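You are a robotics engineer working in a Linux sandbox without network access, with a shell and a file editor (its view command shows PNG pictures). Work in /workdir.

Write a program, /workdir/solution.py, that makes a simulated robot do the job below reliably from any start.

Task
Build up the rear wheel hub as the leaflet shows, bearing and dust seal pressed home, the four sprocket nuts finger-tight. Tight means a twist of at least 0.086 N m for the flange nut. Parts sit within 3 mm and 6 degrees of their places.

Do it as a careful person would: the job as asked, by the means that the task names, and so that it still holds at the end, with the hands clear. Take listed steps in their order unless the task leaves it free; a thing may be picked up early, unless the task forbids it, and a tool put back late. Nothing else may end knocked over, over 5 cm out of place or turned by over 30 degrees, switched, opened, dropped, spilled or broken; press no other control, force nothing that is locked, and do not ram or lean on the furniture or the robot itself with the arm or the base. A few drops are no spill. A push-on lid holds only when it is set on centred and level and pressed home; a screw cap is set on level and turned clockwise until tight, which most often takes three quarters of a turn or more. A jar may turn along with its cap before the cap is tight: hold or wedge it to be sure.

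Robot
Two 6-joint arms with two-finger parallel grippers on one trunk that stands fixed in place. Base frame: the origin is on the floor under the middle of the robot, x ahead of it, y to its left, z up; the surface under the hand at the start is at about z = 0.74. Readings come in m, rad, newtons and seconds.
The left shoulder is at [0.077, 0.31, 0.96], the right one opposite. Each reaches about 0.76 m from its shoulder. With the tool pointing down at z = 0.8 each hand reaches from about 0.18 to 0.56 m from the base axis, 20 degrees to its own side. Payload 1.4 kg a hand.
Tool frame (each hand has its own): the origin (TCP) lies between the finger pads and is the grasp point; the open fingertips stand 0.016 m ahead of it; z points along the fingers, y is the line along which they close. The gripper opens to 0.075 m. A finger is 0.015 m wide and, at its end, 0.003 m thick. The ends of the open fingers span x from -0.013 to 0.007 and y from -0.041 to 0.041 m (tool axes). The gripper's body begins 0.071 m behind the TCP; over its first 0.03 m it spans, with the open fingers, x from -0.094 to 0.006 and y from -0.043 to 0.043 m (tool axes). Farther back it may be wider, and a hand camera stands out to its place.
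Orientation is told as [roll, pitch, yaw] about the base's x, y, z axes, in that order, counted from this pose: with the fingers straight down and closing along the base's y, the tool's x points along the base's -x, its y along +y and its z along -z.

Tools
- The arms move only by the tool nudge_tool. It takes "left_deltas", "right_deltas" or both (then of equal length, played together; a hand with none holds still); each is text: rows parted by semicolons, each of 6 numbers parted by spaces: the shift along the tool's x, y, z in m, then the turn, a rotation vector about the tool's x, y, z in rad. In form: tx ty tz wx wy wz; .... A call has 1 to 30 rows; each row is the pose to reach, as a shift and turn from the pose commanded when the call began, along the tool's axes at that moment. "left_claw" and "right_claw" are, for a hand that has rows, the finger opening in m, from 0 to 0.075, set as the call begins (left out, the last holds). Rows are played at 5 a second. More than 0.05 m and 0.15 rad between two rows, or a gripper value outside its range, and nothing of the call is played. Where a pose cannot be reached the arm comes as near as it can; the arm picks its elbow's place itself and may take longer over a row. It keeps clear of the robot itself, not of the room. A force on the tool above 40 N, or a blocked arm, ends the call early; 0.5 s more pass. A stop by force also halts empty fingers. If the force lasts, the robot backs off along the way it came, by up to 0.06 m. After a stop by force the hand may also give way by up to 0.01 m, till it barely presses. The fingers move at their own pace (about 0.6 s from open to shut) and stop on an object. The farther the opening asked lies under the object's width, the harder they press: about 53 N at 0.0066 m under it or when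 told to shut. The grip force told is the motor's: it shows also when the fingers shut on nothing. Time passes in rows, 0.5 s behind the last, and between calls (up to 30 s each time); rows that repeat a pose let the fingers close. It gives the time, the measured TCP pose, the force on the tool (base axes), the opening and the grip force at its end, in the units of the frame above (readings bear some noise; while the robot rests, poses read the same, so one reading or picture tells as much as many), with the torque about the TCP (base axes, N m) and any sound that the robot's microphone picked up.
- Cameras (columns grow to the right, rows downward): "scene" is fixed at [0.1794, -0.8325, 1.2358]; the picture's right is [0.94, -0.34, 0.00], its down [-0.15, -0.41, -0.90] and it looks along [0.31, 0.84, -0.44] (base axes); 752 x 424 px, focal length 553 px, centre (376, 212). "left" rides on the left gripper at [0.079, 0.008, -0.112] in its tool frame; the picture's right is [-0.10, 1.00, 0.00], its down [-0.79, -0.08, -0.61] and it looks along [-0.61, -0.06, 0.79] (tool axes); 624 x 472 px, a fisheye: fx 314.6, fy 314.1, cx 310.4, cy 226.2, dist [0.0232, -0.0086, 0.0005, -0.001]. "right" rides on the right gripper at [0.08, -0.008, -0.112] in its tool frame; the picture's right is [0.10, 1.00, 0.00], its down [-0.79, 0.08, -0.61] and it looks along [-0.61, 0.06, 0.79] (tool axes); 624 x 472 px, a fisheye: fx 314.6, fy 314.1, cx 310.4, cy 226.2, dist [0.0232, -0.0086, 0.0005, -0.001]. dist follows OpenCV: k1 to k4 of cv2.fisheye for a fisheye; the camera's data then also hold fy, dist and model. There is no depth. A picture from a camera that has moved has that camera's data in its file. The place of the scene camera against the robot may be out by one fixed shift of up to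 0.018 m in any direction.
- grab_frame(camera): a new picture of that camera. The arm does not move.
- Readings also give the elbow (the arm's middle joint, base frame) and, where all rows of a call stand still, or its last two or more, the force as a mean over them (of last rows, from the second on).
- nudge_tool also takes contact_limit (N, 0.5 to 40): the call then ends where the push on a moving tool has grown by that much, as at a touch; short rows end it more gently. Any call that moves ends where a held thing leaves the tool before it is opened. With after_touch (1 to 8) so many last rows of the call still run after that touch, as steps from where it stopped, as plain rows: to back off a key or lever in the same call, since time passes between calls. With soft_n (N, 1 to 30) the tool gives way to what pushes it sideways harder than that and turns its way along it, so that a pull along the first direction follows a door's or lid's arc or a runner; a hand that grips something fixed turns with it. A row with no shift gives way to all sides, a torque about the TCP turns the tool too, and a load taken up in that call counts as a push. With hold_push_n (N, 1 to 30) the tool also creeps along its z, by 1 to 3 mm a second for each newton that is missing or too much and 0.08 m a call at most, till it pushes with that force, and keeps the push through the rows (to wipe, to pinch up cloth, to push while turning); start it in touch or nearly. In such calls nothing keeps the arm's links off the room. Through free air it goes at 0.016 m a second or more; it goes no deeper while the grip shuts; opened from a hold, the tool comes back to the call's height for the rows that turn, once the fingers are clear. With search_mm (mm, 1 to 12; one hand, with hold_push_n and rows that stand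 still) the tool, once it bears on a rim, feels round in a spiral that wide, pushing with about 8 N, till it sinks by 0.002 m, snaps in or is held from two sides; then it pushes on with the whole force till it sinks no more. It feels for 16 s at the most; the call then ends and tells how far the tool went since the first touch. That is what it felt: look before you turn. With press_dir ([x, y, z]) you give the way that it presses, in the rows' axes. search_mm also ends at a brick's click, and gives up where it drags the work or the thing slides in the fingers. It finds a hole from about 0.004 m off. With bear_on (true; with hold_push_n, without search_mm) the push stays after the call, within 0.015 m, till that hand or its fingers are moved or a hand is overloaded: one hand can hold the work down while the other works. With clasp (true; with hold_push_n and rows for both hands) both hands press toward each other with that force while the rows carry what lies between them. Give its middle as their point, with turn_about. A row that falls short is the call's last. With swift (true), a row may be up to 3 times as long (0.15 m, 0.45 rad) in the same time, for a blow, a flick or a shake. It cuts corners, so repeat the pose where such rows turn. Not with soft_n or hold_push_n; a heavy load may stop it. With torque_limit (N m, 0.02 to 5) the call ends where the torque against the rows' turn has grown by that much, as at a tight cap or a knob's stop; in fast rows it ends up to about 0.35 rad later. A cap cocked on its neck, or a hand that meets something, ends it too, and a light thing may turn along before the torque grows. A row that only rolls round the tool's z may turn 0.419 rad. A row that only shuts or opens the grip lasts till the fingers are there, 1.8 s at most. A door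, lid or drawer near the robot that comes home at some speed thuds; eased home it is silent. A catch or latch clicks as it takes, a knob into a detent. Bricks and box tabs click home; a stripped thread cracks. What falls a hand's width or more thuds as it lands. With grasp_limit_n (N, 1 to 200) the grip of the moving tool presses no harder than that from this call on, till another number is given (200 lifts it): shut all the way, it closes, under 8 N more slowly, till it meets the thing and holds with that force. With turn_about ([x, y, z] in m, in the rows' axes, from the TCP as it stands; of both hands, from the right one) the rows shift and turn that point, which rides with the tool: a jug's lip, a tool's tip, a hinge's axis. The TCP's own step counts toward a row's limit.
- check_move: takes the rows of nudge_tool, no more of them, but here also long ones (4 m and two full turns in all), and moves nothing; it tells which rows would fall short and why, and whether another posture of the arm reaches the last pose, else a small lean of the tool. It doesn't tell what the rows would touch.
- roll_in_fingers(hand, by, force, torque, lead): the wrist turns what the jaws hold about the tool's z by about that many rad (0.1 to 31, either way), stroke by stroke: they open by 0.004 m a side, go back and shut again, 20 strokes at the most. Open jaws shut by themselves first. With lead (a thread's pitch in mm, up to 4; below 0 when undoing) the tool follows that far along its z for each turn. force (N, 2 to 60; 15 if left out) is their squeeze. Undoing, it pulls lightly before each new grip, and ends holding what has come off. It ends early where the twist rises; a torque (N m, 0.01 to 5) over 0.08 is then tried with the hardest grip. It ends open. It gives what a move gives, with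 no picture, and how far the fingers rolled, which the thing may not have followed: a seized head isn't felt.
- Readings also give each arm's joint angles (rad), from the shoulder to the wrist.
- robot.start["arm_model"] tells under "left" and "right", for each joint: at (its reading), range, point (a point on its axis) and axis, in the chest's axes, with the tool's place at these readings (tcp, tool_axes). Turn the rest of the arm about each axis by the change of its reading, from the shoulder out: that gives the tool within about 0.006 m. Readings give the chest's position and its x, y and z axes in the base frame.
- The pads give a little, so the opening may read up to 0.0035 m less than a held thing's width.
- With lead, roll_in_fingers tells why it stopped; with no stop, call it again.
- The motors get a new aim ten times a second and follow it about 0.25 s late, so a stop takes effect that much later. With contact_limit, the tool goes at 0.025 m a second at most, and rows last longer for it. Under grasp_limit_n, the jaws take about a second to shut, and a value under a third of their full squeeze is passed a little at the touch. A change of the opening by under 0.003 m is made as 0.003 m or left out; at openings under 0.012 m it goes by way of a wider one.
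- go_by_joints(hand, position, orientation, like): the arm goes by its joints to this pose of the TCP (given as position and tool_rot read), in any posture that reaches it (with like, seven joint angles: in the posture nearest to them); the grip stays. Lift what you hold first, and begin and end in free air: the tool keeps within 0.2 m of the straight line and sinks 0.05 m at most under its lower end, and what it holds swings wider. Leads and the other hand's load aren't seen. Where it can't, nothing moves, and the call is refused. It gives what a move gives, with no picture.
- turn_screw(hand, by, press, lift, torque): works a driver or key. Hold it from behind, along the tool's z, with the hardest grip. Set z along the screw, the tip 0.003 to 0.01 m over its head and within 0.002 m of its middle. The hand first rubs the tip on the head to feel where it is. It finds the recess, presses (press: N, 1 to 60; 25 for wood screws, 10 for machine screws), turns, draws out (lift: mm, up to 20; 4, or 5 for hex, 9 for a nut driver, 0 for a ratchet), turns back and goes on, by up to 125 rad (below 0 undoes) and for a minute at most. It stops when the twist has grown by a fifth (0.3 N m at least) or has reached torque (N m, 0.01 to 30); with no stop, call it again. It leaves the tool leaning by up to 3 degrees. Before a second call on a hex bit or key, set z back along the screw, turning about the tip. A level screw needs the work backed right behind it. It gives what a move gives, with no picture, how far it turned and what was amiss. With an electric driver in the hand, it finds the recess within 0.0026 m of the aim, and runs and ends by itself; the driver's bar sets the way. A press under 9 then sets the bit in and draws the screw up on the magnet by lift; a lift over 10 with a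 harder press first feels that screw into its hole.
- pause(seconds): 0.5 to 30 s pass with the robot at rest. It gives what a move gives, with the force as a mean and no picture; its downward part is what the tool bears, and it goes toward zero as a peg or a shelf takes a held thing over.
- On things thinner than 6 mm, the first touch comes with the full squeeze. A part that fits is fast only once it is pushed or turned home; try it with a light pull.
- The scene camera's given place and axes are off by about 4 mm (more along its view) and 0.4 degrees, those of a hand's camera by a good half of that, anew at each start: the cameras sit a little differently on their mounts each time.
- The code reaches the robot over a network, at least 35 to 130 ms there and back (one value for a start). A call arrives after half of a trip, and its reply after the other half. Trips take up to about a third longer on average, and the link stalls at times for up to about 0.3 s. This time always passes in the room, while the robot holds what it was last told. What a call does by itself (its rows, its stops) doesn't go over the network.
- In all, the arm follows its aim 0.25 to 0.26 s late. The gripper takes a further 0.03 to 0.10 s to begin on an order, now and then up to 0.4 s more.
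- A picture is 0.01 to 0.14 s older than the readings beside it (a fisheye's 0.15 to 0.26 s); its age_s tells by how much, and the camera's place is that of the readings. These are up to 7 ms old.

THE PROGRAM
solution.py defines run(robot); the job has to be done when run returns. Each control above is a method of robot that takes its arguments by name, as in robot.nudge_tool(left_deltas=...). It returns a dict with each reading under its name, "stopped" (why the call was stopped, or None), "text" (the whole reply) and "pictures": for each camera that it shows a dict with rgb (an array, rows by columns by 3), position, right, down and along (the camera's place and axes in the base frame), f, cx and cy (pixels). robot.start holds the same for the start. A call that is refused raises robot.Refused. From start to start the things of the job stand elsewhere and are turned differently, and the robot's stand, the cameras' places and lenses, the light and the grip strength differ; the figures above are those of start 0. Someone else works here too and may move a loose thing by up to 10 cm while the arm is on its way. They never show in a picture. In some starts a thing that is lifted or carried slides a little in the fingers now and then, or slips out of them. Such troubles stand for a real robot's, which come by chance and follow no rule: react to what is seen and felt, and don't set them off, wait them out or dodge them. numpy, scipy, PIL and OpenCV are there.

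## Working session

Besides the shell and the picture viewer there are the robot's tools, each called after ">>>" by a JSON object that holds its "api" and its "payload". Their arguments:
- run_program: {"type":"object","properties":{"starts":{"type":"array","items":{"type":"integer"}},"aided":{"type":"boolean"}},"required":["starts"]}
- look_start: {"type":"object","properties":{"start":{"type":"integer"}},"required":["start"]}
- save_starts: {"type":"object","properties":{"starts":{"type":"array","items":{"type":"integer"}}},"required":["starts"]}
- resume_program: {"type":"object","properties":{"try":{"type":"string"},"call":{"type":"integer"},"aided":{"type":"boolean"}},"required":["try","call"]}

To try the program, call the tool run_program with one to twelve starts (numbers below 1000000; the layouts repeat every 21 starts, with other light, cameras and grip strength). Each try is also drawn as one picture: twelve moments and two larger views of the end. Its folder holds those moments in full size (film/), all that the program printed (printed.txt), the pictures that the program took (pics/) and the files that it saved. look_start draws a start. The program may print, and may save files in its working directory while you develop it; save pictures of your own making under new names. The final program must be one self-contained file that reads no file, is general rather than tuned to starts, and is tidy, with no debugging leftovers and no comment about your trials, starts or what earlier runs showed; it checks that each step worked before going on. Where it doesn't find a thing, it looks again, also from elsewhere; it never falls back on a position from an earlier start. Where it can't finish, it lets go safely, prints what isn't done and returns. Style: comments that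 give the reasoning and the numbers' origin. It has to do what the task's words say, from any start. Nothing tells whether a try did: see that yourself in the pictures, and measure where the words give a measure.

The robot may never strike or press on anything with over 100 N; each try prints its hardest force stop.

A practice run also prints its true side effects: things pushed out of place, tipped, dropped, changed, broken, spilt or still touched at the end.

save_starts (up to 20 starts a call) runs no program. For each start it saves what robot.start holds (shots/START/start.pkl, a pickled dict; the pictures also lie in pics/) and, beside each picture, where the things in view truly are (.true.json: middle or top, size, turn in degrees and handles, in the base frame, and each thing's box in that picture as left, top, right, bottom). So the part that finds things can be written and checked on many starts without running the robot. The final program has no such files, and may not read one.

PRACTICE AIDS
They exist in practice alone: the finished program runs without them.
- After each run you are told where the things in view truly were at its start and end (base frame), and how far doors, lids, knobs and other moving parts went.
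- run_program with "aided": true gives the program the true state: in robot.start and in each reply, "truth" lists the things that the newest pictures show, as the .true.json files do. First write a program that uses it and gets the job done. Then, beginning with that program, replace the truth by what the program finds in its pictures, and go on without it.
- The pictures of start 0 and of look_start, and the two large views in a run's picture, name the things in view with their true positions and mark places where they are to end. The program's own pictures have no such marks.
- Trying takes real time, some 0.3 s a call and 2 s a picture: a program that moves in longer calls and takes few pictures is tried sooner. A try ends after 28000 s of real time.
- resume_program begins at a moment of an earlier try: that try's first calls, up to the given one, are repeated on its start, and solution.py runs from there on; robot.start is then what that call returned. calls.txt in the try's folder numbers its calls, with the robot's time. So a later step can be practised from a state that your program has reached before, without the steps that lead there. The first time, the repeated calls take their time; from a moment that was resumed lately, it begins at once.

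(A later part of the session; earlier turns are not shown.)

```bash
cd /workdir; cat src/f_hand.py
```

```text
# ---------------------------------------------------------------- a hand at work

GAP = 14 * MM                    # how much wider than a part the fingers stand when they go down over it
SHUT = 13 * MM                   # an opening at which the fingers hide little and don't yet count as a grip
RAKE = 0.06                      # how far a part is drawn that no grip reaches
# Points on the fingers (which move out by half the opening), and on rail, wrist and camera, in the tool's frame.
FINGER_POINTS = np.array([(x, side * thick, 16 - rise) for side in (-1, 1) for rise, thick in ((0, 3), (6, 4), (13, 5.5), (25, 7.5), (45, 15.5), (62, 22))
                          for x in np.linspace(6, -6.5 - 0.88 * rise, 3 + (rise > 20))]) * MM
BODY_POINTS = np.array([*itertools.product((6, -25, -60, -94), (-46, -15, 15, 46), (-68,)), *itertools.product((-94,), (-45, 0, 45), (-54, -100)),
                        *itertools.product((-79, -9), (-35, 35), (-170, -240)), *itertools.product((75, 97), (-16, 16), (-110, -132))]) * MM
# The wrist's motor stands out on the far side, and doesn't roll with the tool. These points count from the wrist.
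MOTOR_POINTS = np.array([*itertools.product((-60, -110), (-30, 30), (-30, 35))]) * MM


class Setback(Exception):
    """A step didn't go as planned. It can be tried again."""


class Hand(Arm):
    def __init__(self, robot, side, readings, bench):
        super().__init__(robot, side, readings, bench.hear)
        self.bench, self.berth = bench, tool_pose((0.25, 0.42 * np.sign(SHOULDERS[side][1]), 0.97), 0)
        self.part, self.grip, self.width = None, None, 0.0     # what it holds, its pose in the tool's frame, the opening
        # What the joints' friction leaves an arrival short by, where the last one was, and how many there were in a row.
        self.trim, self.arrival, self.arrivals = np.zeros(6), np.eye(4), 0
        self.tried = []                                        # the tool's poses for the grips of this step so far

    # -- what can be reached, and how easily

    def range(self, places):
        return length(places[..., :2] - self.foot(self.errors)[:2, 3])

    def outline(self, opening):
        """Points on the hand, and on what it holds, in the tool's frame; also for a list of openings."""
        points = np.vstack([FINGER_POINTS, BODY_POINTS] + ([apply(self.grip, self.part.kind.hull)] if self.part else []))
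        outward = np.zeros_like(points)
        outward[:len(FINGER_POINTS), 1] = np.sign(FINGER_POINTS[:, 1]) / 2
        return points + np.multiply.outer(opening, outward)

    def clearance(self, poses, opening, *but):
        points = apply(poses, self.outline(opening))
        tips, body = (z.min(axis=-1) - TABLE for z in np.split(points[..., 2], np.cumsum([len(FINGER_POINTS), len(BODY_POINTS)]), -1)[:2])
        unrolled = Rotation.from_rotvec(-self.solve(poses)[..., 5:] * UP).as_matrix()
        motor = apply(poses, MOTOR_POINTS @ np.swapaxes(unrolled, -1, -2) - (ASIDE, 0, REACH))
        # The fingertips may come right down to the bench.
        return np.minimum(self.bench.clearance(np.concatenate([points, motor], -2), *but), np.where(tips > -MM, body, tips))

    def effort(self, poses, opening, lift, *but):
        """A cost for each of the tool's poses, in radians of lean; infinite if it, or `lift` above it, can't be had."""
        slack = np.minimum(self.slack(poses), self.slack(shift(z=lift) @ poses))
        room = np.zeros(slack.shape)
        room[slack > 0] = self.clearance(poses[slack > 0], np.broadcast_to(opening, slack.shape)[slack > 0], *but)
        cost = abs(self.solve(poses)[..., 4:]) @ (0.15, 0.05) + 1.5 * np.maximum(0.2 - slack, 0) + 40 * np.maximum(12 * MM - room, 0)
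        return np.where(room > 2 * MM, cost, np.inf)

    def blinded(self, poses, *but):
        """Whether, at each of the tool's poses, a part stands between the camera and the fingertips."""
        sight = np.linspace((0, 0, TIPS), self.given_mount[:3, 3], 8)[2:-1]
        return self.bench.clearance(apply(poses, sight), *but) < 0.01

    def digs(self, poses, opening, relief):
        """How deep, at each of the tool's poses, the hand would have to go into what lies beneath it."""
        points = apply(poses, self.outline(opening))
        return np.maximum(lookup(relief, points) - points[..., 2], 0).max(axis=-1)

    def repeats(self, poses):
        """How often a grip has been tried within 0.015 m or 0.3 rad of each of the tool's poses."""
        return sum(np.linalg.norm((poses - pose) * (0.035, 0.035, 0.035, 1), axis=(-2, -1)) < 0.015 for pose in self.tried)

    def within_reach(self, pose):
        """The pose, drawn back toward the shoulder as far as need be."""
        out = (pose[:3, 3] - SHOULDERS[self.side]) * [1, 1, 0]
        poses = np.array([shift(*-out / length(out) * back) @ pose for back in np.arange(0, 0.1, 2 * MM)])
        return poses[np.minimum(self.slack(poses), 0).argmax()]

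    def vantages(self, point, distances, swings, rolls=(0,), favoured=0.0):
        """The free poses from which the camera sees a point above the fingers, the least contorted first."""
        ahead, poses, costs = heading(point - SHOULDERS[self.side]), [], []
        for distance, swing, roll, lean in itertools.product(distances, swings, rolls, np.arange(-0.1, 0.9, 0.1)):
            axes = tool_pose((0, 0, 0), ahead + swing, lean) @ turn(z=roll)
            poses.append(shift(*point - apply(axes, self.given_mount[:3, 3] + distance * np.array([-0.35, 0, 0.94]))) @ axes)
            costs.append(abs(lean) + (abs(swing - favoured) if favoured else 0.4 * abs(swing)))
        poses = np.array(poses)[np.argsort(costs)]
        high = poses[:, 2, 3] > TABLE + HUB.height + 0.03
        return poses[high & (self.slack(poses) > 0.05) & (self.clearance(poses, 0.075) > 0.03)]

    # -- moving

    def give(self, joints, force, point=(0, 0, 0)):
        """How far past their place the soft joints have to be aimed to exert this force at a point of the tool."""
        joints = joints + joint_errors(joints, self.errors)
        lever = forward(joints)[:3, :3] @ point
        return jacobian(joints).T @ np.r_[force, np.cross(lever, force)] / STIFFNESS

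    def aim_for(self, pose):
        joints = self.solve(moved(pose, self.trim))
        return joints + (self.give(joints, self.part.kind.weight * UP, self.grip[:3, 3]) if self.part else 0)

    def slipped(self):
        return bool(self.part) and abs(self.opening() - self.width) > 5 * MM

    def move(self, path, claw=None, **options):
        stop = self.play(path, claw, **options)
        if self.slipped():
            raise Setback(f"the {self.part.kind.name} slipped out of the fingers")
        if stop:
            raise Setback(stop)

    def work_jaws(self, claw, rows=4, squeeze=200):
        """Opens or shuts the fingers. The jolt of it can read as a force that stops the call; then a second one follows."""
        if self.play([self.aim] * rows, claw, grasp_limit_n=squeeze):
            self.move([self.aim] * rows, claw)

    def through(self, aims, pace):
        path = []
        for aim in aims:
            path += self.rows_to(aim, pace, path[-1] if path else None)
        return path

    def climb(self, pose, height):
        """Poses that lead straight up from this one until hand and load are above `height`."""
        rise = height - apply(pose, self.outline(self.opening()))[:, 2].min()
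        return [pose] + [self.within_reach(shift(z=z) @ pose) for z in np.linspace(0, rise, int(np.ceil(max(rise, 0) / 0.02)) + 1)[1:]]

    def rise(self, height=None):
        poses = self.climb(self.pose(), height or self.bench.skyline() + 0.02)[1:]
        if poses:
            self.move(self.through(map(self.aim_for, poses), 0.02))
        if self.adrift:
            self.anchor()

    def travel(self, pose, claw=None, rest=1):
        """Goes up, across and down to a pose, high enough to clear everything on the way."""
        opening = max(self.opening(), claw or 0)
        for height in self.bench.skyline() + np.array([0.02, 0.04, 0.07, 0.11]):
            down = self.climb(pose, height)[::-1]
            across = self.rows_to(self.solve(down[0]), 0.015, self.solve(self.climb(self.pose(), height)[-1]))
            if self.clearance(self.true_pose(np.array(across)), opening).min() > 0.012:
                break
        else:
            raise Setback("no clear way for the hand")
        self.rise(height)
        path = self.through(map(self.aim_for, down[:1] + down), 0.025 if self.part else 0.035)
        self.move(path + path[-1:] * rest, claw)

    def arrive(self, pose):
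        """Comes to a pose with every joint turning its usual way, so that friction stops it equally short each time."""
        if self.slack(pose) < -0.15:
            raise Setback("the hand doesn't reach that far")
        joints, aim = self.solve(pose), self.aim_for(pose)
        axes, drop = turn(z=joints[0])[:3, :3], 12 * MM
        run = joints - self.solve(moved(pose, np.r_[axes @ (-drop * abs(pose[:2, 2] @ axes[:2, 0]), 0, drop), axes @ (2 * DEG, 0, 0)]))
        run[5] = run[5] if abs(run[5]) > 0.015 else 0.02
        self.move(self.rows_to(aim - run, 0.02) + [aim - run * left for left in (1, 0.65, 0.35, 0.15, 0, 0)])
        LOG("arrive", self, pose)
        # Each arrival also has a chance error of about 1 mm, so the trim is a mean over those at one place.
        self.arrivals = self.arrivals + 1 if length(offset(self.arrival, pose)[:3]) < 0.06 else 1
        self.arrival, bound = pose, spread(6, 8, 1.5, 1.5)
        self.trim = np.clip(self.trim + offset(self.pose(), pose) / min(self.arrivals + 0.4, 3.5), -bound, bound)

    def creep(self, *poses, pace=3 * MM):
        """Moves slowly through these poses, and keeps whatever push the arm has."""
        lead = self.aim - self.joints()
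        path = self.through([self.solve(pose) + lead for pose in poses], pace)
        self.move(path + path[-1:])

    def bear(self, down, x=0.0, y=0.0):
        """Pushes down, and to the side, with so many newtons beside the weight of what is held."""
        joints = self.joints()
        path = self.rows_to(joints + self.give(joints, np.array([x, y, -down])), 0.015)
        return self.play(path + path[-1:] * 2)

    def look_at(self, point, distances, swing=0.0):
        """Looks at a point from the first of these distances that can be had, swung round it as near to `swing` as can be."""
        for distance in distances:
            poses = self.vantages(np.array(point), [distance], (0, -0.4, 0.4, -0.8, 0.8), favoured=swing)
            if len(poses):
                self.travel(poses[0], None if self.part else SHUT, rest=4)
                return self.look()
        raise Setback("no pose to look from")

    def parked(self):
        return length(self.pose()[:3, 3] - self.berth[:3, 3]) < 0.05

    def park(self):
        if not self.parked():
            self.travel(self.berth)

    # -- taking and letting go

    def sight(self, part, pixels):
        """Looks at a loose part, unless others hide it."""
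        view = self.look()
        if pixels > 15 and self.bench.rectify(view, part):
            raise Setback(f"the {part.kind.name} lies otherwise than it seemed to")
        hidden = view.hidden(apply(part.pose, part.shape.points), self.bench.around(part.pose, part)).mean() > 0.4
        # From close by, fingers and glare spoil the match. Jammed in the hub a part may hardly match at all.
        least = 0 if part.jammed else DOUBTFUL - 0.12 * (pixels < 10)
        if not hidden and self.bench.resight(view, part, pixels) < least:
            self.bench.lose(part)
            raise Setback(f"the {part.kind.name} isn't where it was")
        return view

    def take(self, part, grasp, width):
        """Grips a part, with the tool at `grasp` in its frame. Each look, from nearer, corrects the next move."""
        def above(lift):
            return shift(z=lift) @ part.pose @ grasp

        def still_possible():
            if part.level == TABLE and np.isinf(self.effort(above(0)[None], claw, 0.02, part)[0]):
                raise Setback(f"the {name} has to be taken another way")

        self.tried.append(above(0))
        name, claw = part.kind.name, min(width + GAP, 0.075)
        depth = part.shape.height - apply(grasp, (0, 0, TIPS))[2]
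        hover = self.within_reach(above(max(depth + 0.03, 0.05)))
        self.travel(hover, claw, rest=0)
        self.arrive(hover)
        self.bench.review(self.sight(part, 20), part)
        still_possible()
        self.arrive(self.within_reach(above(depth + 9 * MM)))
        self.sight(part, 8)
        still_possible()
        for tolerance in np.array([1.2, 1.5, 2, 3]) * MM:
            self.arrive(above(0))
            miss = offset(self.sight(part, 4).tool, above(0))
            LOG("miss", miss)
            if length(miss[:2]) < 1.3 * tolerance and abs(miss[2]) < tolerance * (1 + (part.shape.height > 0.02) / 2):
                break
        else:
            raise Setback(f"the fingers don't get round the {name}")
        self.work_jaws(0, 7, part.kind.squeeze)
        # The pads give by up to 3.5 mm, and rubber by more.
        if not -6.5 * MM < self.opening() - width < 3 * MM:
            # It may have been flicked away. Jammed in the hub it stays, to be tried from another side.
            if not part.jammed:
                self.bench.lose(part)
            raise Setback(f"the grip on the {name} is {self.opening() / MM:.1f} mm wide")
        view = self.look()
        fit = view.fit(part.kind.gripped, part.pose, spread(2, 0.7, 0.2 + 200 * part.kind.radius ** 2, 5), self.bench.around(part.pose, part), reach=5)
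        self.bench.parts.remove(part)
        self.part, self.grip, self.width = part, inverse(view.tool) @ fit.pose, self.opening()
        LOG("grip", self, view, fit, grasp)

    def let_go(self, pose):
        """Opens the fingers a little; the part is then taken to be at `pose`."""
        part, self.part = self.part, None
        part.pose = pose
        self.bench.parts.append(part)
        self.work_jaws(max(self.width + 0.01, 0.015))
        return part

    def carry_over(self, goal):
        """Carries the held part to above a goal, and looks."""
        pose = self.climb(goal @ inverse(self.grip), self.bench.skyline() + 0.012)[-1]
        self.travel(pose, rest=0)
        self.arrive(pose)
        return self.look()

    def see_held(self, view, *near):
        """Takes the part's pose in the fingers from a view: it may have slid."""
        kind, guess = self.part.kind, view.tool @ self.grip
        if kind is DAMPERS:
            # Its curved sides let a damper turn and ride up as it is squeezed, or as it meets a rib.
            doubt, yaws, gain = spread(1.2, 1.8, 0.7, 3), (0, -0.1, 0.1, -0.2, 0.2), 0.04
        else:
            # One picture tells little of a small part's range and tilt, so these are let be unless it has clearly shifted.
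            doubt, yaws, gain = spread(0.3, 0.3, 0.2 + 300 * kind.radius ** 2, 2), (0,), 0.12
        fit = view.fit(kind.gripped, guess, doubt, near, reach=4)
        if fit.match < SURE + 0.05:
            starts = [view.slide(kind.gripped, guess @ turn(z=yaw), 16, near) for yaw in yaws]
            shifted = best_fit(view.fit(kind.gripped, start, doubt * [1, 1, 1, 3, 3, 2], near, reach=7) for start in starts)
            fit = shifted if shifted.match > fit.match + gain else fit
        self.grip = inverse(view.tool) @ fit.pose
        LOG("held", self, view, fit, guess)
        return fit

    def set_down(self, goal):
        """Stands the held part on the bench."""
        self.see_held(self.carry_over(goal))
        self.arrive(shift(z=6 * MM) @ goal @ inverse(self.grip))
        self.creep(shift(z=-2 * MM) @ goal @ inverse(self.grip))
        self.bear(0.5)
        part = self.let_go(levelled(self.pose() @ self.grip, TABLE))
        part.level, part.jammed = TABLE, False
        self.rise()

    def drag(self, goal):
        """Slides the held part along the bench."""
        start = self.pose() @ self.grip
        run = offset(start, goal) * [1, 1, 0, 0, 0, 1]
        self.creep(*[moved(start, run * share) @ inverse(self.grip) for share in np.linspace(0, 1, 12)[1:]], pace=8 * MM)
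        self.creep(moved(start, run) @ inverse(self.grip))
        self.bear(0)
        part = self.let_go(self.pose() @ self.grip)
        self.rise()
        if part.level > TABLE:
            # It has come down from what it leaned on.
            self.bench.lose(part)
        else:
            self.sight(part, 15)

    def tip_out(self, goal):
        """Lets go of the held part just over the bench, to fall as it will, and draws the fingers back along themselves."""
        self.carry_over(goal)
        pose = goal @ inverse(self.grip)
        self.arrive(shift(z=8 * MM) @ pose)
        self.arrive(pose)
        self.bench.lose(self.let_go(goal))
        self.creep(self.within_reach(shift(z=5 * MM) @ self.pose() @ shift(z=-0.04)), pace=5 * MM)
        self.rise()

    def rake(self, part):
        """Draws a part from beyond any grip. Rolled on its side, the open hand lies almost flat, with its lower finger on the part's top."""
        ahead, claw = heading(part.pose[:3, 3] - SHOULDERS[self.side]), 0.05
        points = apply(inverse(upright(part.pose[:3, 3], ahead)) @ part.pose, part.shape.points)
        # Reaching over the far edge, the slanting finger hooks the part; short of it there is only friction.
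        edge = points[abs(points[:, 1]) < 7 * MM, 0].max() + 4 * MM
        choices = list(itertools.product(np.arange(edge, -3 * MM, -2 * MM), np.arange(0.8, 1.4, 0.03), (-1, 1)))
        # The fingertips stand 0.24 rad off the wrist's axis. Swung by as much, they reach farthest.
        poses = np.array([upright((0, 0, 0), ahead) @ tool_pose((out, 0, part.shape.height), -0.24 * side, lean) @ turn(z=side * np.pi / 2)
                          @ shift(y=side * (claw / 2 + 3 * MM), z=-TIPS) for out, lean, side in choices])
        back = upright((0, 0, 0), ahead) @ shift(-RAKE) @ upright((0, 0, 0), -ahead)
        costs = sum(self.effort(way @ shift(*part.pose[:3, 3]) @ poses, claw, 0.02, part) for way in (np.eye(4), back))
        costs += np.array(choices) @ (-150, 1, 0)
        track = np.linspace(part.pose[:2, 3], (back @ part.pose)[:2, 3], 8)
        if np.isinf(costs.min()) or self.bench.gaps(track, part).min() < part.kind.radius:
            return False

        def above(lift):
            return shift(*part.pose[:3, 3] + lift * UP) @ poses[costs.argmin()]

        LOG("rake", part.kind.name, np.array(choices[costs.argmin()]), self.range(part.pose[:2, 3]))
        self.travel(self.within_reach(above(0.03)), claw, rest=0)
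        for lift in (0.02, 8 * MM, 5 * MM):
            self.arrive(self.within_reach(above(lift)))
            LOG("miss", offset(self.pose(), above(lift)))
            self.sight(part, 15)
        self.creep(shift(z=-8 * MM) @ self.pose())
        self.bear(3)
        start = self.pose()
        self.creep(*[shift(*back[:3, 3] * share) @ start for share in np.linspace(0, 1, 7)[1:]])
        part.pose = back @ part.pose
        self.bench.lose(part)
        self.rise()
        return True
```

```bash
cd /workdir; sed -n 1,215p src/e_bench.py
```

```text
# ---------------------------------------------------------------- the kinds of parts

ALL_TURNS = np.array([turn(z=yaw) for yaw in np.arange(24) * 15 * DEG])
TILTS = np.array([turn(x, y) for x, y in itertools.product(np.linspace(-0.8, 0.8, 21), repeat=2)])
LEANS = tuple(np.arange(14) * 0.07)       # at 0.91 rad the camera comes down to the bench
SURE, DOUBTFUL = 0.6, 0.4        # shares of a shape's edges that match: on bare wood about 0.2 do
DRAB = ("plain", "grey", "black")
TIPS = 16 * MM                   # from the TCP to the fingertips


def round_grips(radius, z, width, angles, at=0):
    """Grips (x, y, height of the fingertips, yaw, width) that close along a radius of a circle about (at, 0)."""
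    return [(at + radius * np.cos(a), radius * np.sin(a), z, a + side * np.pi / 2, width) for a in angles for side in (-1, 1)]


class Kind:
    """A sort of part. It looks alike in `turns` places round its axis (0: in all), and `discs` (x, y, radius, top) cover it."""

    def __init__(self, name, shape, colour, grips, count=1, turns=0, discs=None, rough=(), weight=0.3, rest=0, squeeze=200):
        self.name, self.shape, self.colour, self.count, self.turns = name, shape, colour, count, turns
        self.grips, self.rough, self.weight, self.rest, self.squeeze = grips, list(rough), weight, rest * MM, squeeze
        self.discs = np.array(discs or [(0, 0, shape.radius / MM, shape.height / MM)]) * MM
        self.radius = (length(self.discs[:, :2]) + self.discs[:, 2]).max()
        self.sort, self.postures, self.flips, self.sure = self, [self], [], SURE
        self.gripped, self.leans = shape, LEANS          # how it looks in the fingers, and how far they may lean to lift it
        self.hull = np.vstack([arc(radius, z, at=(x, y))[::3, :3] * MM for x, y, radius, top in self.discs / MM for z in (0, top)])

    def may_fall(self, rotation, turns, discs, grips, flips, sure=SURE):
        """Adds a way to lie. Let go after any of the rotations `flips` (in degrees, the best first), it lies nearer to upright."""
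        shape = Shape([self.shape.sharp], self.shape.solid, self.shape.barrels, self.shape.set_on_bench(rotation))
        # Where the proper grips are out of reach, it is brought nearer by any grip across its middle.
        rough = [(0, 0, grips[0][2], yaw, np.ptp(apply(turn(z=-yaw), shape.points)[:, 1]) / MM, 1.0) for yaw in ROUND[::3]]
        fallen = Kind(self.name, shape, self.colour, grips, turns=turns, discs=discs, squeeze=min(self.squeeze, 20),
                      rough=[grip for grip in rough if grip[4] < 60])
        fallen.sort, fallen.flips = self, [shape.set_on_bench(turn(*np.multiply(flip, DEG))) for flip in flips]
        fallen.sure = sure
        self.postures.append(fallen)

    def yaws(self):
        """The turns to start a fit from: so close that the part's rim moves by 7 mm from one to the next."""
        return np.arange(0, 2 * np.pi / self.turns - 0.01, min(7 * MM / self.radius, 20 * DEG)) if self.turns else [0.0]

    def likenesses(self):
        """The turns that leave the part as it is."""
        return ALL_TURNS[::len(ALL_TURNS) // self.turns if self.turns else 1]

    def askew(self, pose):
        """Whether a part at this pose can't be taken to stand level. The rack may tilt its sprocket."""
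        return self.rest or pose[2, 2] < np.cos(4 * DEG)

    def doubt(self, pose, across):
        """How far a part may be from where it is thought to be."""
        return spread(across, 3, 3, 6) if self.askew(pose) else spread(across, 1.5, 0.4, 8)

    def settled(self, pose, relief):
        """Where a part comes to rest that is let down at this pose: it tilts as long as that brings its middle clearly lower."""
        across, middle = np.linspace(-self.radius, self.radius, 21), self.shape.height / 2
        body = np.array([*itertools.product(across, across, np.linspace(0.3 * MM, 2 * middle - 0.3 * MM, 5))])
        if self.sort.radius < 0.015:
            # A stocky part lies flat in one of its ways.
            return levelled(pose, np.median(lookup(relief, apply(pose, body * 0.7))))
        poses = shift(*apply(pose, middle * UP)) @ TILTS @ upright(-middle * UP, yaw_of(pose))
        points = apply(poses, body[self.shape.contains(body)])
        lifts = (lookup(relief, points) - points[..., 2]).max(axis=1)
        best = (lifts + 0.15 * self.radius * length(TILTS[:, :2, 2])).argmin()
        return shift(z=lifts[best]) @ poses[best]

    @functools.cache
    def grasps(self, leans, rough):
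        """The tool's poses in the part's frame, with the width, the lean and a cost for each."""
        grasps = []
        for (x, y, z, yaw, width, *cost), lean in itertools.product(self.grips + self.rough * rough, leans):
            # The more the fingers lean, the more it is a corner, 6 mm off the axis, that grips and that is lowest.
            corner = 5.4 * np.sin(lean)
            tips = tool_pose(np.array([x, y, z + (6 - abs(corner)) * abs(np.sin(lean))]) * MM, yaw, lean)
            grasps.append((tips @ shift(x=-corner * MM, z=-TIPS), width * MM, lean, abs(lean) + sum(cost)))
        return [np.array(column) for column in zip(*grasps)]


ROUND, HALF_ROUND, QUARTERS = np.arange(36) * 10 * DEG, np.arange(18) * 10 * DEG, np.arange(4) * 90 * DEG
# The hub is drawn along by its wall, clear of the ribs and above the flange.
HUBS = Kind("hub", HUB, "grey", round_grips(58.4, 54, 4.2, np.add.outer(QUARTERS, np.arange(25, 66, 10) * DEG).ravel()),
            turns=4, discs=[(0, 0, 72, 50.3), (0, 0, 60.5, 62)], weight=0)
CARRIERS = Kind("carrier", CARRIER, "grey", round_grips(0, 27, 51.6, QUARTERS[:2]), turns=4,
                discs=[(0, 0, 58, 24), (0, 0, 49, 41)], weight=4.7)
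# The sprocket is wider than the fingers open, so they take it between bore and rim. It lies on a rack.
SPROCKETS = Kind("sprocket", SPROCKET, "black", round_grips(49.7, 1, 47.7, np.arange(16) * 22.5 * DEG), turns=4, discs=[(0, 0, 74, 6)], weight=6.2, rest=9)
SPROCKETS.leans = LEANS[:3]      # leaning more, only the fingertips' corners hold the thin plate
# A damper is taken lightly, since it squashes, and across its middle, where it hangs level. Failing that it is taken
# by one lobe; out of reach, askew; at worst from corner to corner, which mostly just spins it round.
DAMPERS = Kind("damper", DAMPER, "black",
               round_grips(39.3, 14, 31.5, [0], -POCKET) + [(*grip, 0.35) for grip in round_grips(40, 15, 30.6, (-0.41, 0.41), -POCKET)],
               count=4, turns=1, squeeze=15, discs=[(1, 17.5, 21, 22), (1, -17.5, 21, 22)],
               rough=[(x, y, 12, yaw + skew, width, 0.45) for x, y, _, yaw, width in round_grips(40, 0, 31, (-0.5, -0.3, 0.3, 0.5), -POCKET)
                      for skew in (-0.15, 0, 0.15)]
               + [(-7.5, side * 10.3, 12, side * 67 * DEG + yaw, 58, 1.1) for side in (-1, 1) for yaw in QUARTERS[1::2]])
DAMPERS.gripped = damper_shape(0.98)
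# The bearing is taken high up. Let go less than 3 mm deep in its seat, it may tip and jam.
BEARINGS = Kind("bearing", BEARING, "red", round_grips(0, 8.5, 36.6, HALF_ROUND))
# The seal is soft; held by its wall it stays round.
SEALS = Kind("seal", SEAL, "green", round_grips(16, 2.5, 8, ROUND), squeeze=12)
TUBES = Kind("tube", TUBE, "black", round_grips(0, 21, 18.9, HALF_ROUND))
COLLARS = Kind("collar", COLLAR, "plain", round_grips(0, 12, 22.4, HALF_ROUND))
NUTS = Kind("nut", NUT, "brass", round_grips(0, 4.5, 13, np.arange(3) * np.pi / 3), count=4, turns=6, squeeze=30)
NUTS.sure = 0.53                 # its edges are faint on the wood, but nothing else has its colour
# Large parts come first, so that no small one is made out in a piece of a large one.
KINDS = [HUBS, CARRIERS, SPROCKETS, DAMPERS, BEARINGS, SEALS, TUBES, COLLARS, NUTS]
# The carrier with sprocket, nuts and seal fixed to it is lifted by the 6 mm of its boss that stand out.
UNITS = Kind("carrier", UNIT, "black", round_grips(0, 31.8, 51.6, QUARTERS[:2]), turns=4,
             discs=[(0, 0, 74, 30.3), (0, 0, 54, 42.3)], weight=11.5)
UNITS.leans = LEANS[:2]

# How a part may lie that has slipped out of the fingers. Taken with the fingers leaning one way and let go with them
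# leaning the other, it turns by a right angle or so; the rest it falls by itself, or it takes a second go.
FLIP_LEANS = tuple(np.arange(-8, 14) * 0.07)
TUBES.may_fall(turn(y=90 * DEG), 2, [(x, 0, 12.6, 19) for x in (-8.5, 8.5)], [(x, 0, 3, yaw, 18.9) for x in (-6, 0) for yaw in (0, np.pi)],
               [(0, 85, 0), (0, 74, 0)])
COLLARS.may_fall(turn(y=90 * DEG), 2, [(0, 0, 15.5, 22.4)], [(x, 0, 5, yaw, 22.4) for x in (0, 3) for yaw in (0, np.pi)],
                 [(0, -80, 0), (0, -66, 0)], sure=0.5)
NUTS.may_fall(turn(y=100 * DEG), 1, [(0, 0, 10, 17)], [(x, 0, 3, yaw, 15.5) for x in (0, 2) for yaw in (0, np.pi)], [(0, -85, 0), (0, -70, 0)], sure=0.53)
NUTS.may_fall(turn(y=np.pi), 6, [(0, 0, 8.6, 12)], [(0, 0, 5, yaw, 17) for yaw in (0, np.pi)], [(0, 85, 0), (0, 68, 0)])
# Upside down, a damper is taken by one lobe and stood on the other. From its outer or inner side or either end,
# it is tipped toward its bridge.
DAMPERS.may_fall(turn(y=np.pi), 1, [(0, 17.5, 21, 22), (0, -17.5, 21, 22)], round_grips(40, 13, 30.6, (np.pi - 0.5, np.pi + 0.5), POCKET),
                 [angle * np.array([side * np.cos(0.5), -np.sin(0.5), 0]) for angle in (105, 95, 85) for side in (-1, 1)])
for SPIN, TOP, PLACES in ((0, 36, (-14, 14)), (180, 36, (-14, 14)), (135, 52, (-13,)), (-135, 52, (13,))):
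    DAMPERS.may_fall(turn(y=90 * DEG) @ turn(z=SPIN * DEG), 1, [(0, y, 16, TOP) for y in (-20, 0, 20)],
                     [(0, y, TOP - 16, yaw, 22) for y in PLACES for yaw in QUARTERS[1::2]], [(0, -55, 0), (0, -45, 0)], sure=0.68)


class Part:
    def __init__(self, kind, pose):
        self.kind, self.shape, self.pose, self.level = kind, kind.shape, pose, TABLE
        self.fitted, self.fast = False, False        # whether it is in its place, and whether it holds there
        self.jammed = False                          # whether it is still to be taken out of that place

    def discs(self):
        """Rows of x, y, radius and the height of the top, on the bench."""
        tops = apply(self.pose, self.kind.discs[:, [0, 1, 3]])
        return np.c_[tops[:, :2], self.kind.discs[:, 2], tops[:, 2]]


# ---------------------------------------------------------------- the bench and what lies on it

CELL = 2.5 * MM
GRID = np.stack(np.meshgrid(np.arange(0.2, 0.96, CELL), np.arange(-0.7, 0.7, CELL), indexing="ij"), -1)


def disc(radius):
    return cv2.getStructuringElement(cv2.MORPH_ELLIPSE, (2 * round(radius / CELL) + 1,) * 2)


def lookup(chart, points):
    cells = np.clip(np.round((points[..., :2] - GRID[0, 0]) / CELL).astype(int), 0, np.array(chart.shape) - 1)
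    return chart[cells[..., 0], cells[..., 1]]


def largest_patch(mask):
    """The convex hull of a mask's largest patch."""
    count, patches, sizes, _ = cv2.connectedComponentsWithStats(mask)
    hull = np.zeros_like(mask)
    if count > 1:
        cv2.fillConvexPoly(hull, cv2.convexHull(cv2.findNonZero(np.uint8(patches == 1 + sizes[1:, -1].argmax()))), 1)
    return hull


def stencil(kind, yaw):
    """Weights that count the cells under a part for it and those just round it against it."""
    half = round(kind.radius / CELL) + 5
    inside = np.zeros((2 * half + 1,) * 2, np.uint8)
    corners = np.round(apply(turn(z=yaw), kind.hull)[:, 1::-1] / CELL * 16).astype(np.int32) + 16 * half
    cv2.fillConvexPoly(inside, cv2.convexHull(corners), 1, shift=4)
    inside, around = cv2.erode(inside, disc(CELL)), cv2.dilate(inside, disc(4 * CELL)) - inside
    return inside / inside.sum() - 0.7 * around / around.sum()


class Bench:
    def __init__(self):
        self.kinds, self.parts = KINDS, []
        self.lost = []                               # kinds and last places of parts that have yet to be looked for
        self.dropped = set()                         # the kinds of which one may have fallen over
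        self.hints = []                              # places where something was seen that may be a missing part
        # How far each cell lies inside the bench's free top. Until that is seen, it is taken to be what both hands reach.
        self.margin = np.min((0.24, 0.35) - abs(GRID - (0.54, 0)), axis=-1)
        # The leaflet's ends in y and its foot as a polynomial in y. Until it is seen, it is taken to be near and wide.
        self.leaflet = -1.0, 1.0, [0.0, 0.62]

    def all(self, kind):
        return [part for part in self.parts if part.kind.sort is kind]

    def missing(self):
        return [kind for kind in self.kinds if len(self.all(kind)) < kind.count]

    def hear(self, sound):
        """A push fit snaps as it takes and pops as it lets go. It is the bearing that pops; it may snap back by itself."""
        for part in self.all(SEALS) * (sound == "snap") + self.all(BEARINGS):
            if part.fitted and part.fast != (sound == "snap"):
                part.fast = not part.fast
                break

    def unite(self, carrier):
        """Takes the carrier and all that sits on it for one loose part."""
        united = {part.kind for part in self.parts if part.fitted} - {HUBS, TUBES, BEARINGS, DAMPERS}
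        self.kinds = [UNITS] + [kind for kind in self.kinds if kind not in united]
        self.parts = [part for part in self.parts if part is carrier or part.kind not in united]
        carrier.kind, carrier.shape, carrier.fitted, carrier.jammed = UNITS, UNIT, False, True

    def around(self, pose, *but):
        """The parts, as (shape, pose), that are near enough to hide something at this pose."""
        return [(part.shape, part.pose) for part in self.parts
                if part not in but and length(part.pose[:2, 3] - pose[:2, 3]) < part.kind.radius + 0.1]

    def votes(self, views, colour, z, farthest, *but):
```

```bash
cd /workdir; sed -n 216,430p src/e_bench.py
```

```text
        """For each cell at height z: how many views show it in this colour, and how many show it free of known parts."""
        shown, seen = np.zeros((2, *GRID.shape[:2]), np.float32)
        for view in views:
            unexplained = np.uint8(view.past_hand)
            for part in set(self.parts) - set(but):
                cv2.fillConvexPoly(unexplained, cv2.convexHull(np.int32(np.round(view.project(apply(part.pose, part.kind.hull))))), 0)
            unexplained = cv2.erode(unexplained, np.ones((7, 7)))
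            pixels = np.float32(view.project(np.dstack([GRID, np.full(GRID.shape[:2], z)])))
            near = length(GRID - view.eye[:2]) < farthest
            shown += near * cv2.remap(unexplained * view.colours[colour], pixels, None, cv2.INTER_NEAREST)
            seen += near * cv2.remap(unexplained, pixels, None, cv2.INTER_NEAREST)
        return shown, seen

    def best_views(self, views, kind, pose, *but):
        """The views that show most of a part at this pose, the best first."""
        shown = []
        for view in views:
            if view.in_frame(view.project(apply(pose, kind.hull))).mean() > 0.75:
                extents = [view.trace(edges, pose)[3].sum() for edges in (
                    view.seen_edges(kind.shape, pose, self.around(pose, *but)), view.seen_edges(kind.shape, pose, (), past_hand=False))]
                if extents[0] > 0.6 * extents[1]:
                    shown.append((extents[0], view))
        return [view for _, view in sorted(shown, key=lambda pair: -pair[0])]

    def refine(self, view, shape, guess, doubt, pixels, *but, yaws=(0,), reach=5):
        """The best fit of a shape within so many pixels of `guess`, from a start at each of these further turns."""
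        others, fits = self.around(guess, *but), []
        for yaw in yaws:
            start = guess @ turn(z=yaw)
            # The slide gives a direction; the range is that which departs least from the guess, above all in height.
            ray = view.slide(shape, start, pixels, others)[:3, 3] - view.eye
            weighted = ray / doubt[:3] ** 2
            start = rigid(start[:3, :3], view.eye + ray * (weighted @ (guess[:3, 3] - view.eye)) / (weighted @ ray))
            fits.append(view.fit(shape, start, doubt, others, reach))
        return best_fit(fits)

    def patches(self, views, kind, height=0.0):
        """Where a patch of this kind's colour and size stands out, as (score, pose), the likeliest first.

        On the bench the known parts are left out; at a height over it they are the background.
        """
        level, beneath = TABLE + (height or kind.rest), self.parts if height else []
        colour = "grey" if height and kind.colour == "plain" else kind.colour
        shown, seen = self.votes(views, colour, level + kind.shape.height / 2, 0.45, *beneath)
        # Floor and leaflet are grey and black too: along their borders nothing stands out.
        share = np.where(self.margin > 0, shown / (seen + 0.3), colour in DRAB)
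        yaws = kind.yaws()[::2] if kind.turns == 1 else [0.0]
        scores = np.array([cv2.filter2D(share, -1, stencil(kind, yaw)) for yaw in yaws])
        scores *= (self.margin > 0) & (self.gaps(GRID, *beneath) > 0.5 * kind.discs[0, 2])
        while scores.max() > 0.28:
            index, *cell = np.unravel_index(scores.argmax(), scores.shape)
            yield scores.max(), upright((*GRID[tuple(cell)], level), yaws[index])
            scores *= length(GRID - GRID[tuple(cell)]) > (0.02 if height else max(kind.radius, 0.02))

    def identify(self, views, kinds, guess, *but):
        """The part, of one of these kinds, that explains most of what the best two views show near `guess`, and how well it matches."""
        found = []
        for view in self.best_views(views, kinds[0], guess, *but)[:2]:
            for kind in kinds:
                # A damper's patch tells which way it lies, though not which is its front; unless it stands on end.
                lengthwise = kind.sort is DAMPERS and kind.shape.height < 0.04
                yaws = np.add.outer([0, np.pi], [-0.2, 0, 0.2]).ravel() if lengthwise else kind.yaws()
                found.append(self.refine(view, kind.shape, guess, kind.doubt(guess, 8), 12 + 12 * (kind.shape.height > 0.04), *but, yaws=yaws))
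        if not found:
            return None, 0
        fits = np.reshape(found, (-1, len(kinds))).T
        evidence = [sum(fit.extent * (fit.match - kind.sure + 0.2) for fit in each) for kind, each in zip(kinds, fits)]
        best = best_fit(fits[np.argmax(evidence)])
        LOG("identify", views, kinds, guess, fits, evidence)
        return Part(kinds[np.argmax(evidence)], best.pose), best.match

    def search(self, views):
        """Adds the missing parts that these views show."""
        self.hints = []
        for kind in self.missing():
            for score, guess in itertools.islice(self.patches(views, kind), 6 if kind.radius > 0.03 else 20):
                # The more ways a part may lie, the sooner something else fits: only a clear patch may be a fallen part.
                part, match = self.identify(views, kind.postures if kind in self.dropped and score > 0.4 else [kind], guess)
                LOG("patch", kind.name, guess[:2, 3], float(score), float(match))
                # Along the bench's edge the floor passes for a grey or black part, but not for a coloured one.
                free = (part and lookup(self.margin, part.pose[:2, 3]) >= 3 * MM * (kind.colour in DRAB)
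                        and self.gaps(part.pose[:2, 3]) > 0.5 * kind.discs[0, 2])
                if free and match > part.kind.sure:
                    self.parts.append(part)
                elif lookup(self.margin, guess[:2, 3]) > 0.015:
                    self.hints.append((score, kind, guess[:2, 3]))
                if kind not in self.missing():
                    break

    def search_aloft(self, views, kind, place, least):
        """Adds and returns a part that lies or leans on others near a place, if it matches by at least so much in each view."""
        def new(pose):
            return (length(pose[:2, 3] - place) < kind.radius + 0.09
                    and all(length(other.pose[:2, 3] - pose[:2, 3]) > 0.012 for other in self.all(kind)))

        relief, guesses = self.relief(), []
        for height in np.arange(0.01, relief.max() - TABLE + 0.01, 0.015):
            for score, guess in itertools.islice(self.patches(views, kind, height), 7):
                pose = kind.settled(guess, relief)
                if abs(pose[2, 3] - guess[2, 3]) < 0.012 and pose[2, 3] > TABLE + 2 * MM and new(pose):
                    guesses.append((score, pose))
        for score, pose in sorted(guesses, key=lambda pair: -pair[0])[:8]:
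            # A better place gives a better tilt, and that a better place.
            for _ in range(3):
                part, _ = self.identify(views, kind.postures, pose)
                pose = part.kind.settled(part.pose, relief) if part else pose
            if part and new(pose):
                part.level, part.pose = max(pose[2, 3], TABLE + MM), part.pose if part.kind.askew(pose) else pose
                matches = [self.resight(view, part, 8) for view in views]
                LOG("aloft", part, float(score), matches, views)
                if min(matches) > least:
                    self.parts.append(part)
                    return part
        return None

    def resight(self, view, part, pixels):
        """Takes a loose part's place from this view. Returns how well it matched there."""
        kind = part.kind
        guess = part.pose if kind.askew(part.pose) else levelled(part.pose, part.level)
        # A nut's flats show only from close by. A large part may have turned as it was dragged.
        yaws = np.array([0, -20, 20]) * DEG if kind.sort is NUTS and pixels > 5 else QUARTER_TURN if kind.turns == 4 and pixels > 12 else [0]
        fit = self.refine(view, part.shape, guess, kind.doubt(guess, 0.4 * pixels), pixels, part, yaws=yaws)
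        if fit.match > DOUBTFUL:
            part.pose = fit.pose if kind.askew(guess) else levelled(fit.pose, fit.pose[2, 3])
        LOG("sight", part, view, fit.match, guess)
        return fit.match

    def rectify(self, view, part):
        """From afar a small part is easily seen to lie in the wrong way. Returns whether this close view has put that right."""
        sort = part.kind.sort
        if sort in self.dropped and sort.radius < 0.02 and part.level == TABLE:
            other, match = self.identify([view], sort.postures, part.pose, part)
            if match > DOUBTFUL + 0.05 and other.kind is not part.kind:
                part.kind, part.shape, part.pose = other.kind, other.shape, other.pose
                return True
        return False

    def lose(self, part):
        self.parts.remove(part)
        self.lost.append((part.kind.sort, part.pose[:2, 3]))
        self.dropped.add(part.kind.sort)

    def review(self, view, *but):
        """Checks the loose parts near the hand, and strikes out those that are no longer where they were."""
        for part in [part for part in self.parts if not part.fitted and part.level == TABLE and part not in but]:
            if length(part.pose[:2, 3] - view.tool[:2, 3]) < 0.1 + part.kind.radius and self.best_views([view], part.kind, part.pose, part):
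                if self.resight(view, part, 12) < DOUBTFUL - 0.07:
                    self.lose(part)

    def discs(self, *but):
        return np.vstack([np.zeros((0, 4))] + [part.discs() for part in self.parts if part not in but])

    def gaps(self, places, *but):
        """How far these places lie from the nearest part."""
        return functools.reduce(np.minimum, (length(places[..., :2] - (x, y)) - radius for x, y, radius, _ in self.discs(*but)), 1.0)

    def obstacles(self, *but):
        """The parts' discs, and one for each lost part, which may lie on top of its neighbours."""
        discs = self.discs(*but)
        for kind, place in self.lost:
            tops = discs[length(discs[:, :2] - place) < discs[:, 2] + kind.radius, 3]
            discs = np.vstack([discs, (*place, kind.radius + 0.02, tops.max(initial=TABLE) + kind.shape.height)])
        return discs

    def relief(self, *but):
        """The height of the bench, or of the parts on it, at each cell."""
        relief = np.full(GRID.shape[:2], TABLE)
        for part in set(self.parts) - set(but):
            near = length(GRID - part.pose[:2, 3]) < part.kind.radius
            for z in np.arange(part.pose[2, 3] + 0.5 * MM, part.discs()[:, 3].max() + MM, MM):
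                inside = part.shape.contains(apply(inverse(part.pose), np.insert(GRID[near], 2, z, axis=1)))
                relief[near] = np.maximum(relief[near], inside * (z + 0.5 * MM))
        return relief

    def chart(self, views):
        """Finds the bench's top from where the views show wood, and on it the leaflet from where they show paper."""
        wood, seen = self.votes(views, "wood", TABLE, 0.6)
        paper, _ = self.votes(views, "grey", TABLE, 0.6)
        top = largest_patch(cv2.erode(np.uint8(wood > 0.6 * seen), disc(CELL)))
        paper = top * (paper > 0.5 * seen) * (wood < 0.15 * seen)
        for operation, radius in ((cv2.MORPH_CLOSE, 0.005), (cv2.MORPH_OPEN, 0.015), (cv2.MORPH_CLOSE, 0.04)):
            paper = cv2.morphologyEx(paper, operation, disc(radius))
        paper = largest_patch(paper)
        if paper.any():
            # Of the leaning leaflet only the foot is seen where it is.
            columns = np.flatnonzero(paper.any(axis=0))
            x, y = GRID[paper.argmax(axis=0)[columns], columns].T
            foot = np.polyfit(y[len(y) // 5:-len(y) // 5], x[len(y) // 5:-len(y) // 5], 1)
            ends = y[x < np.polyval(foot, y) + 0.03]
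            self.leaflet = ends.min(), ends.max(), foot
        # No finger reaches 0.8 m from its shoulder.
        reached = np.max([0.8 - length(GRID - shoulder[:2]) for shoulder in SHOULDERS.values()], axis=0)
        self.margin = np.min([cv2.distanceTransform(top, cv2.DIST_L2, 5) * CELL, reached,
                              self.off_leaflet(np.dstack([GRID, np.full(top.shape, TABLE)]))], axis=0)

    def off_leaflet(self, points):
        """How far points are from the leaflet. It leans back by some 30 degrees; 24 are allowed for."""
        right, left, foot = self.leaflet
        x, y, z = np.moveaxis(points, -1, 0)
        return np.maximum(np.maximum(right - y, y - left), 0.91 * (np.polyval(foot, y) + 0.45 * (z - TABLE) - x)) - 4 * MM

    def clearance(self, points, *but):
        """For each set of points: how near it comes to the leaflet or a part."""
        least = self.off_leaflet(points).min(axis=-1)
        for x, y, radius, top in self.obstacles(*but):
            least = np.minimum(least, np.maximum(length(points[..., :2] - (x, y)) - radius, points[..., 2] - top).min(axis=-1))
        return least

    def skyline(self):
        """The height of the highest part; that of the hub, if it is yet to be found."""
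        return max(TABLE + HUB.height, self.obstacles()[:, 3].max(initial=0))
```

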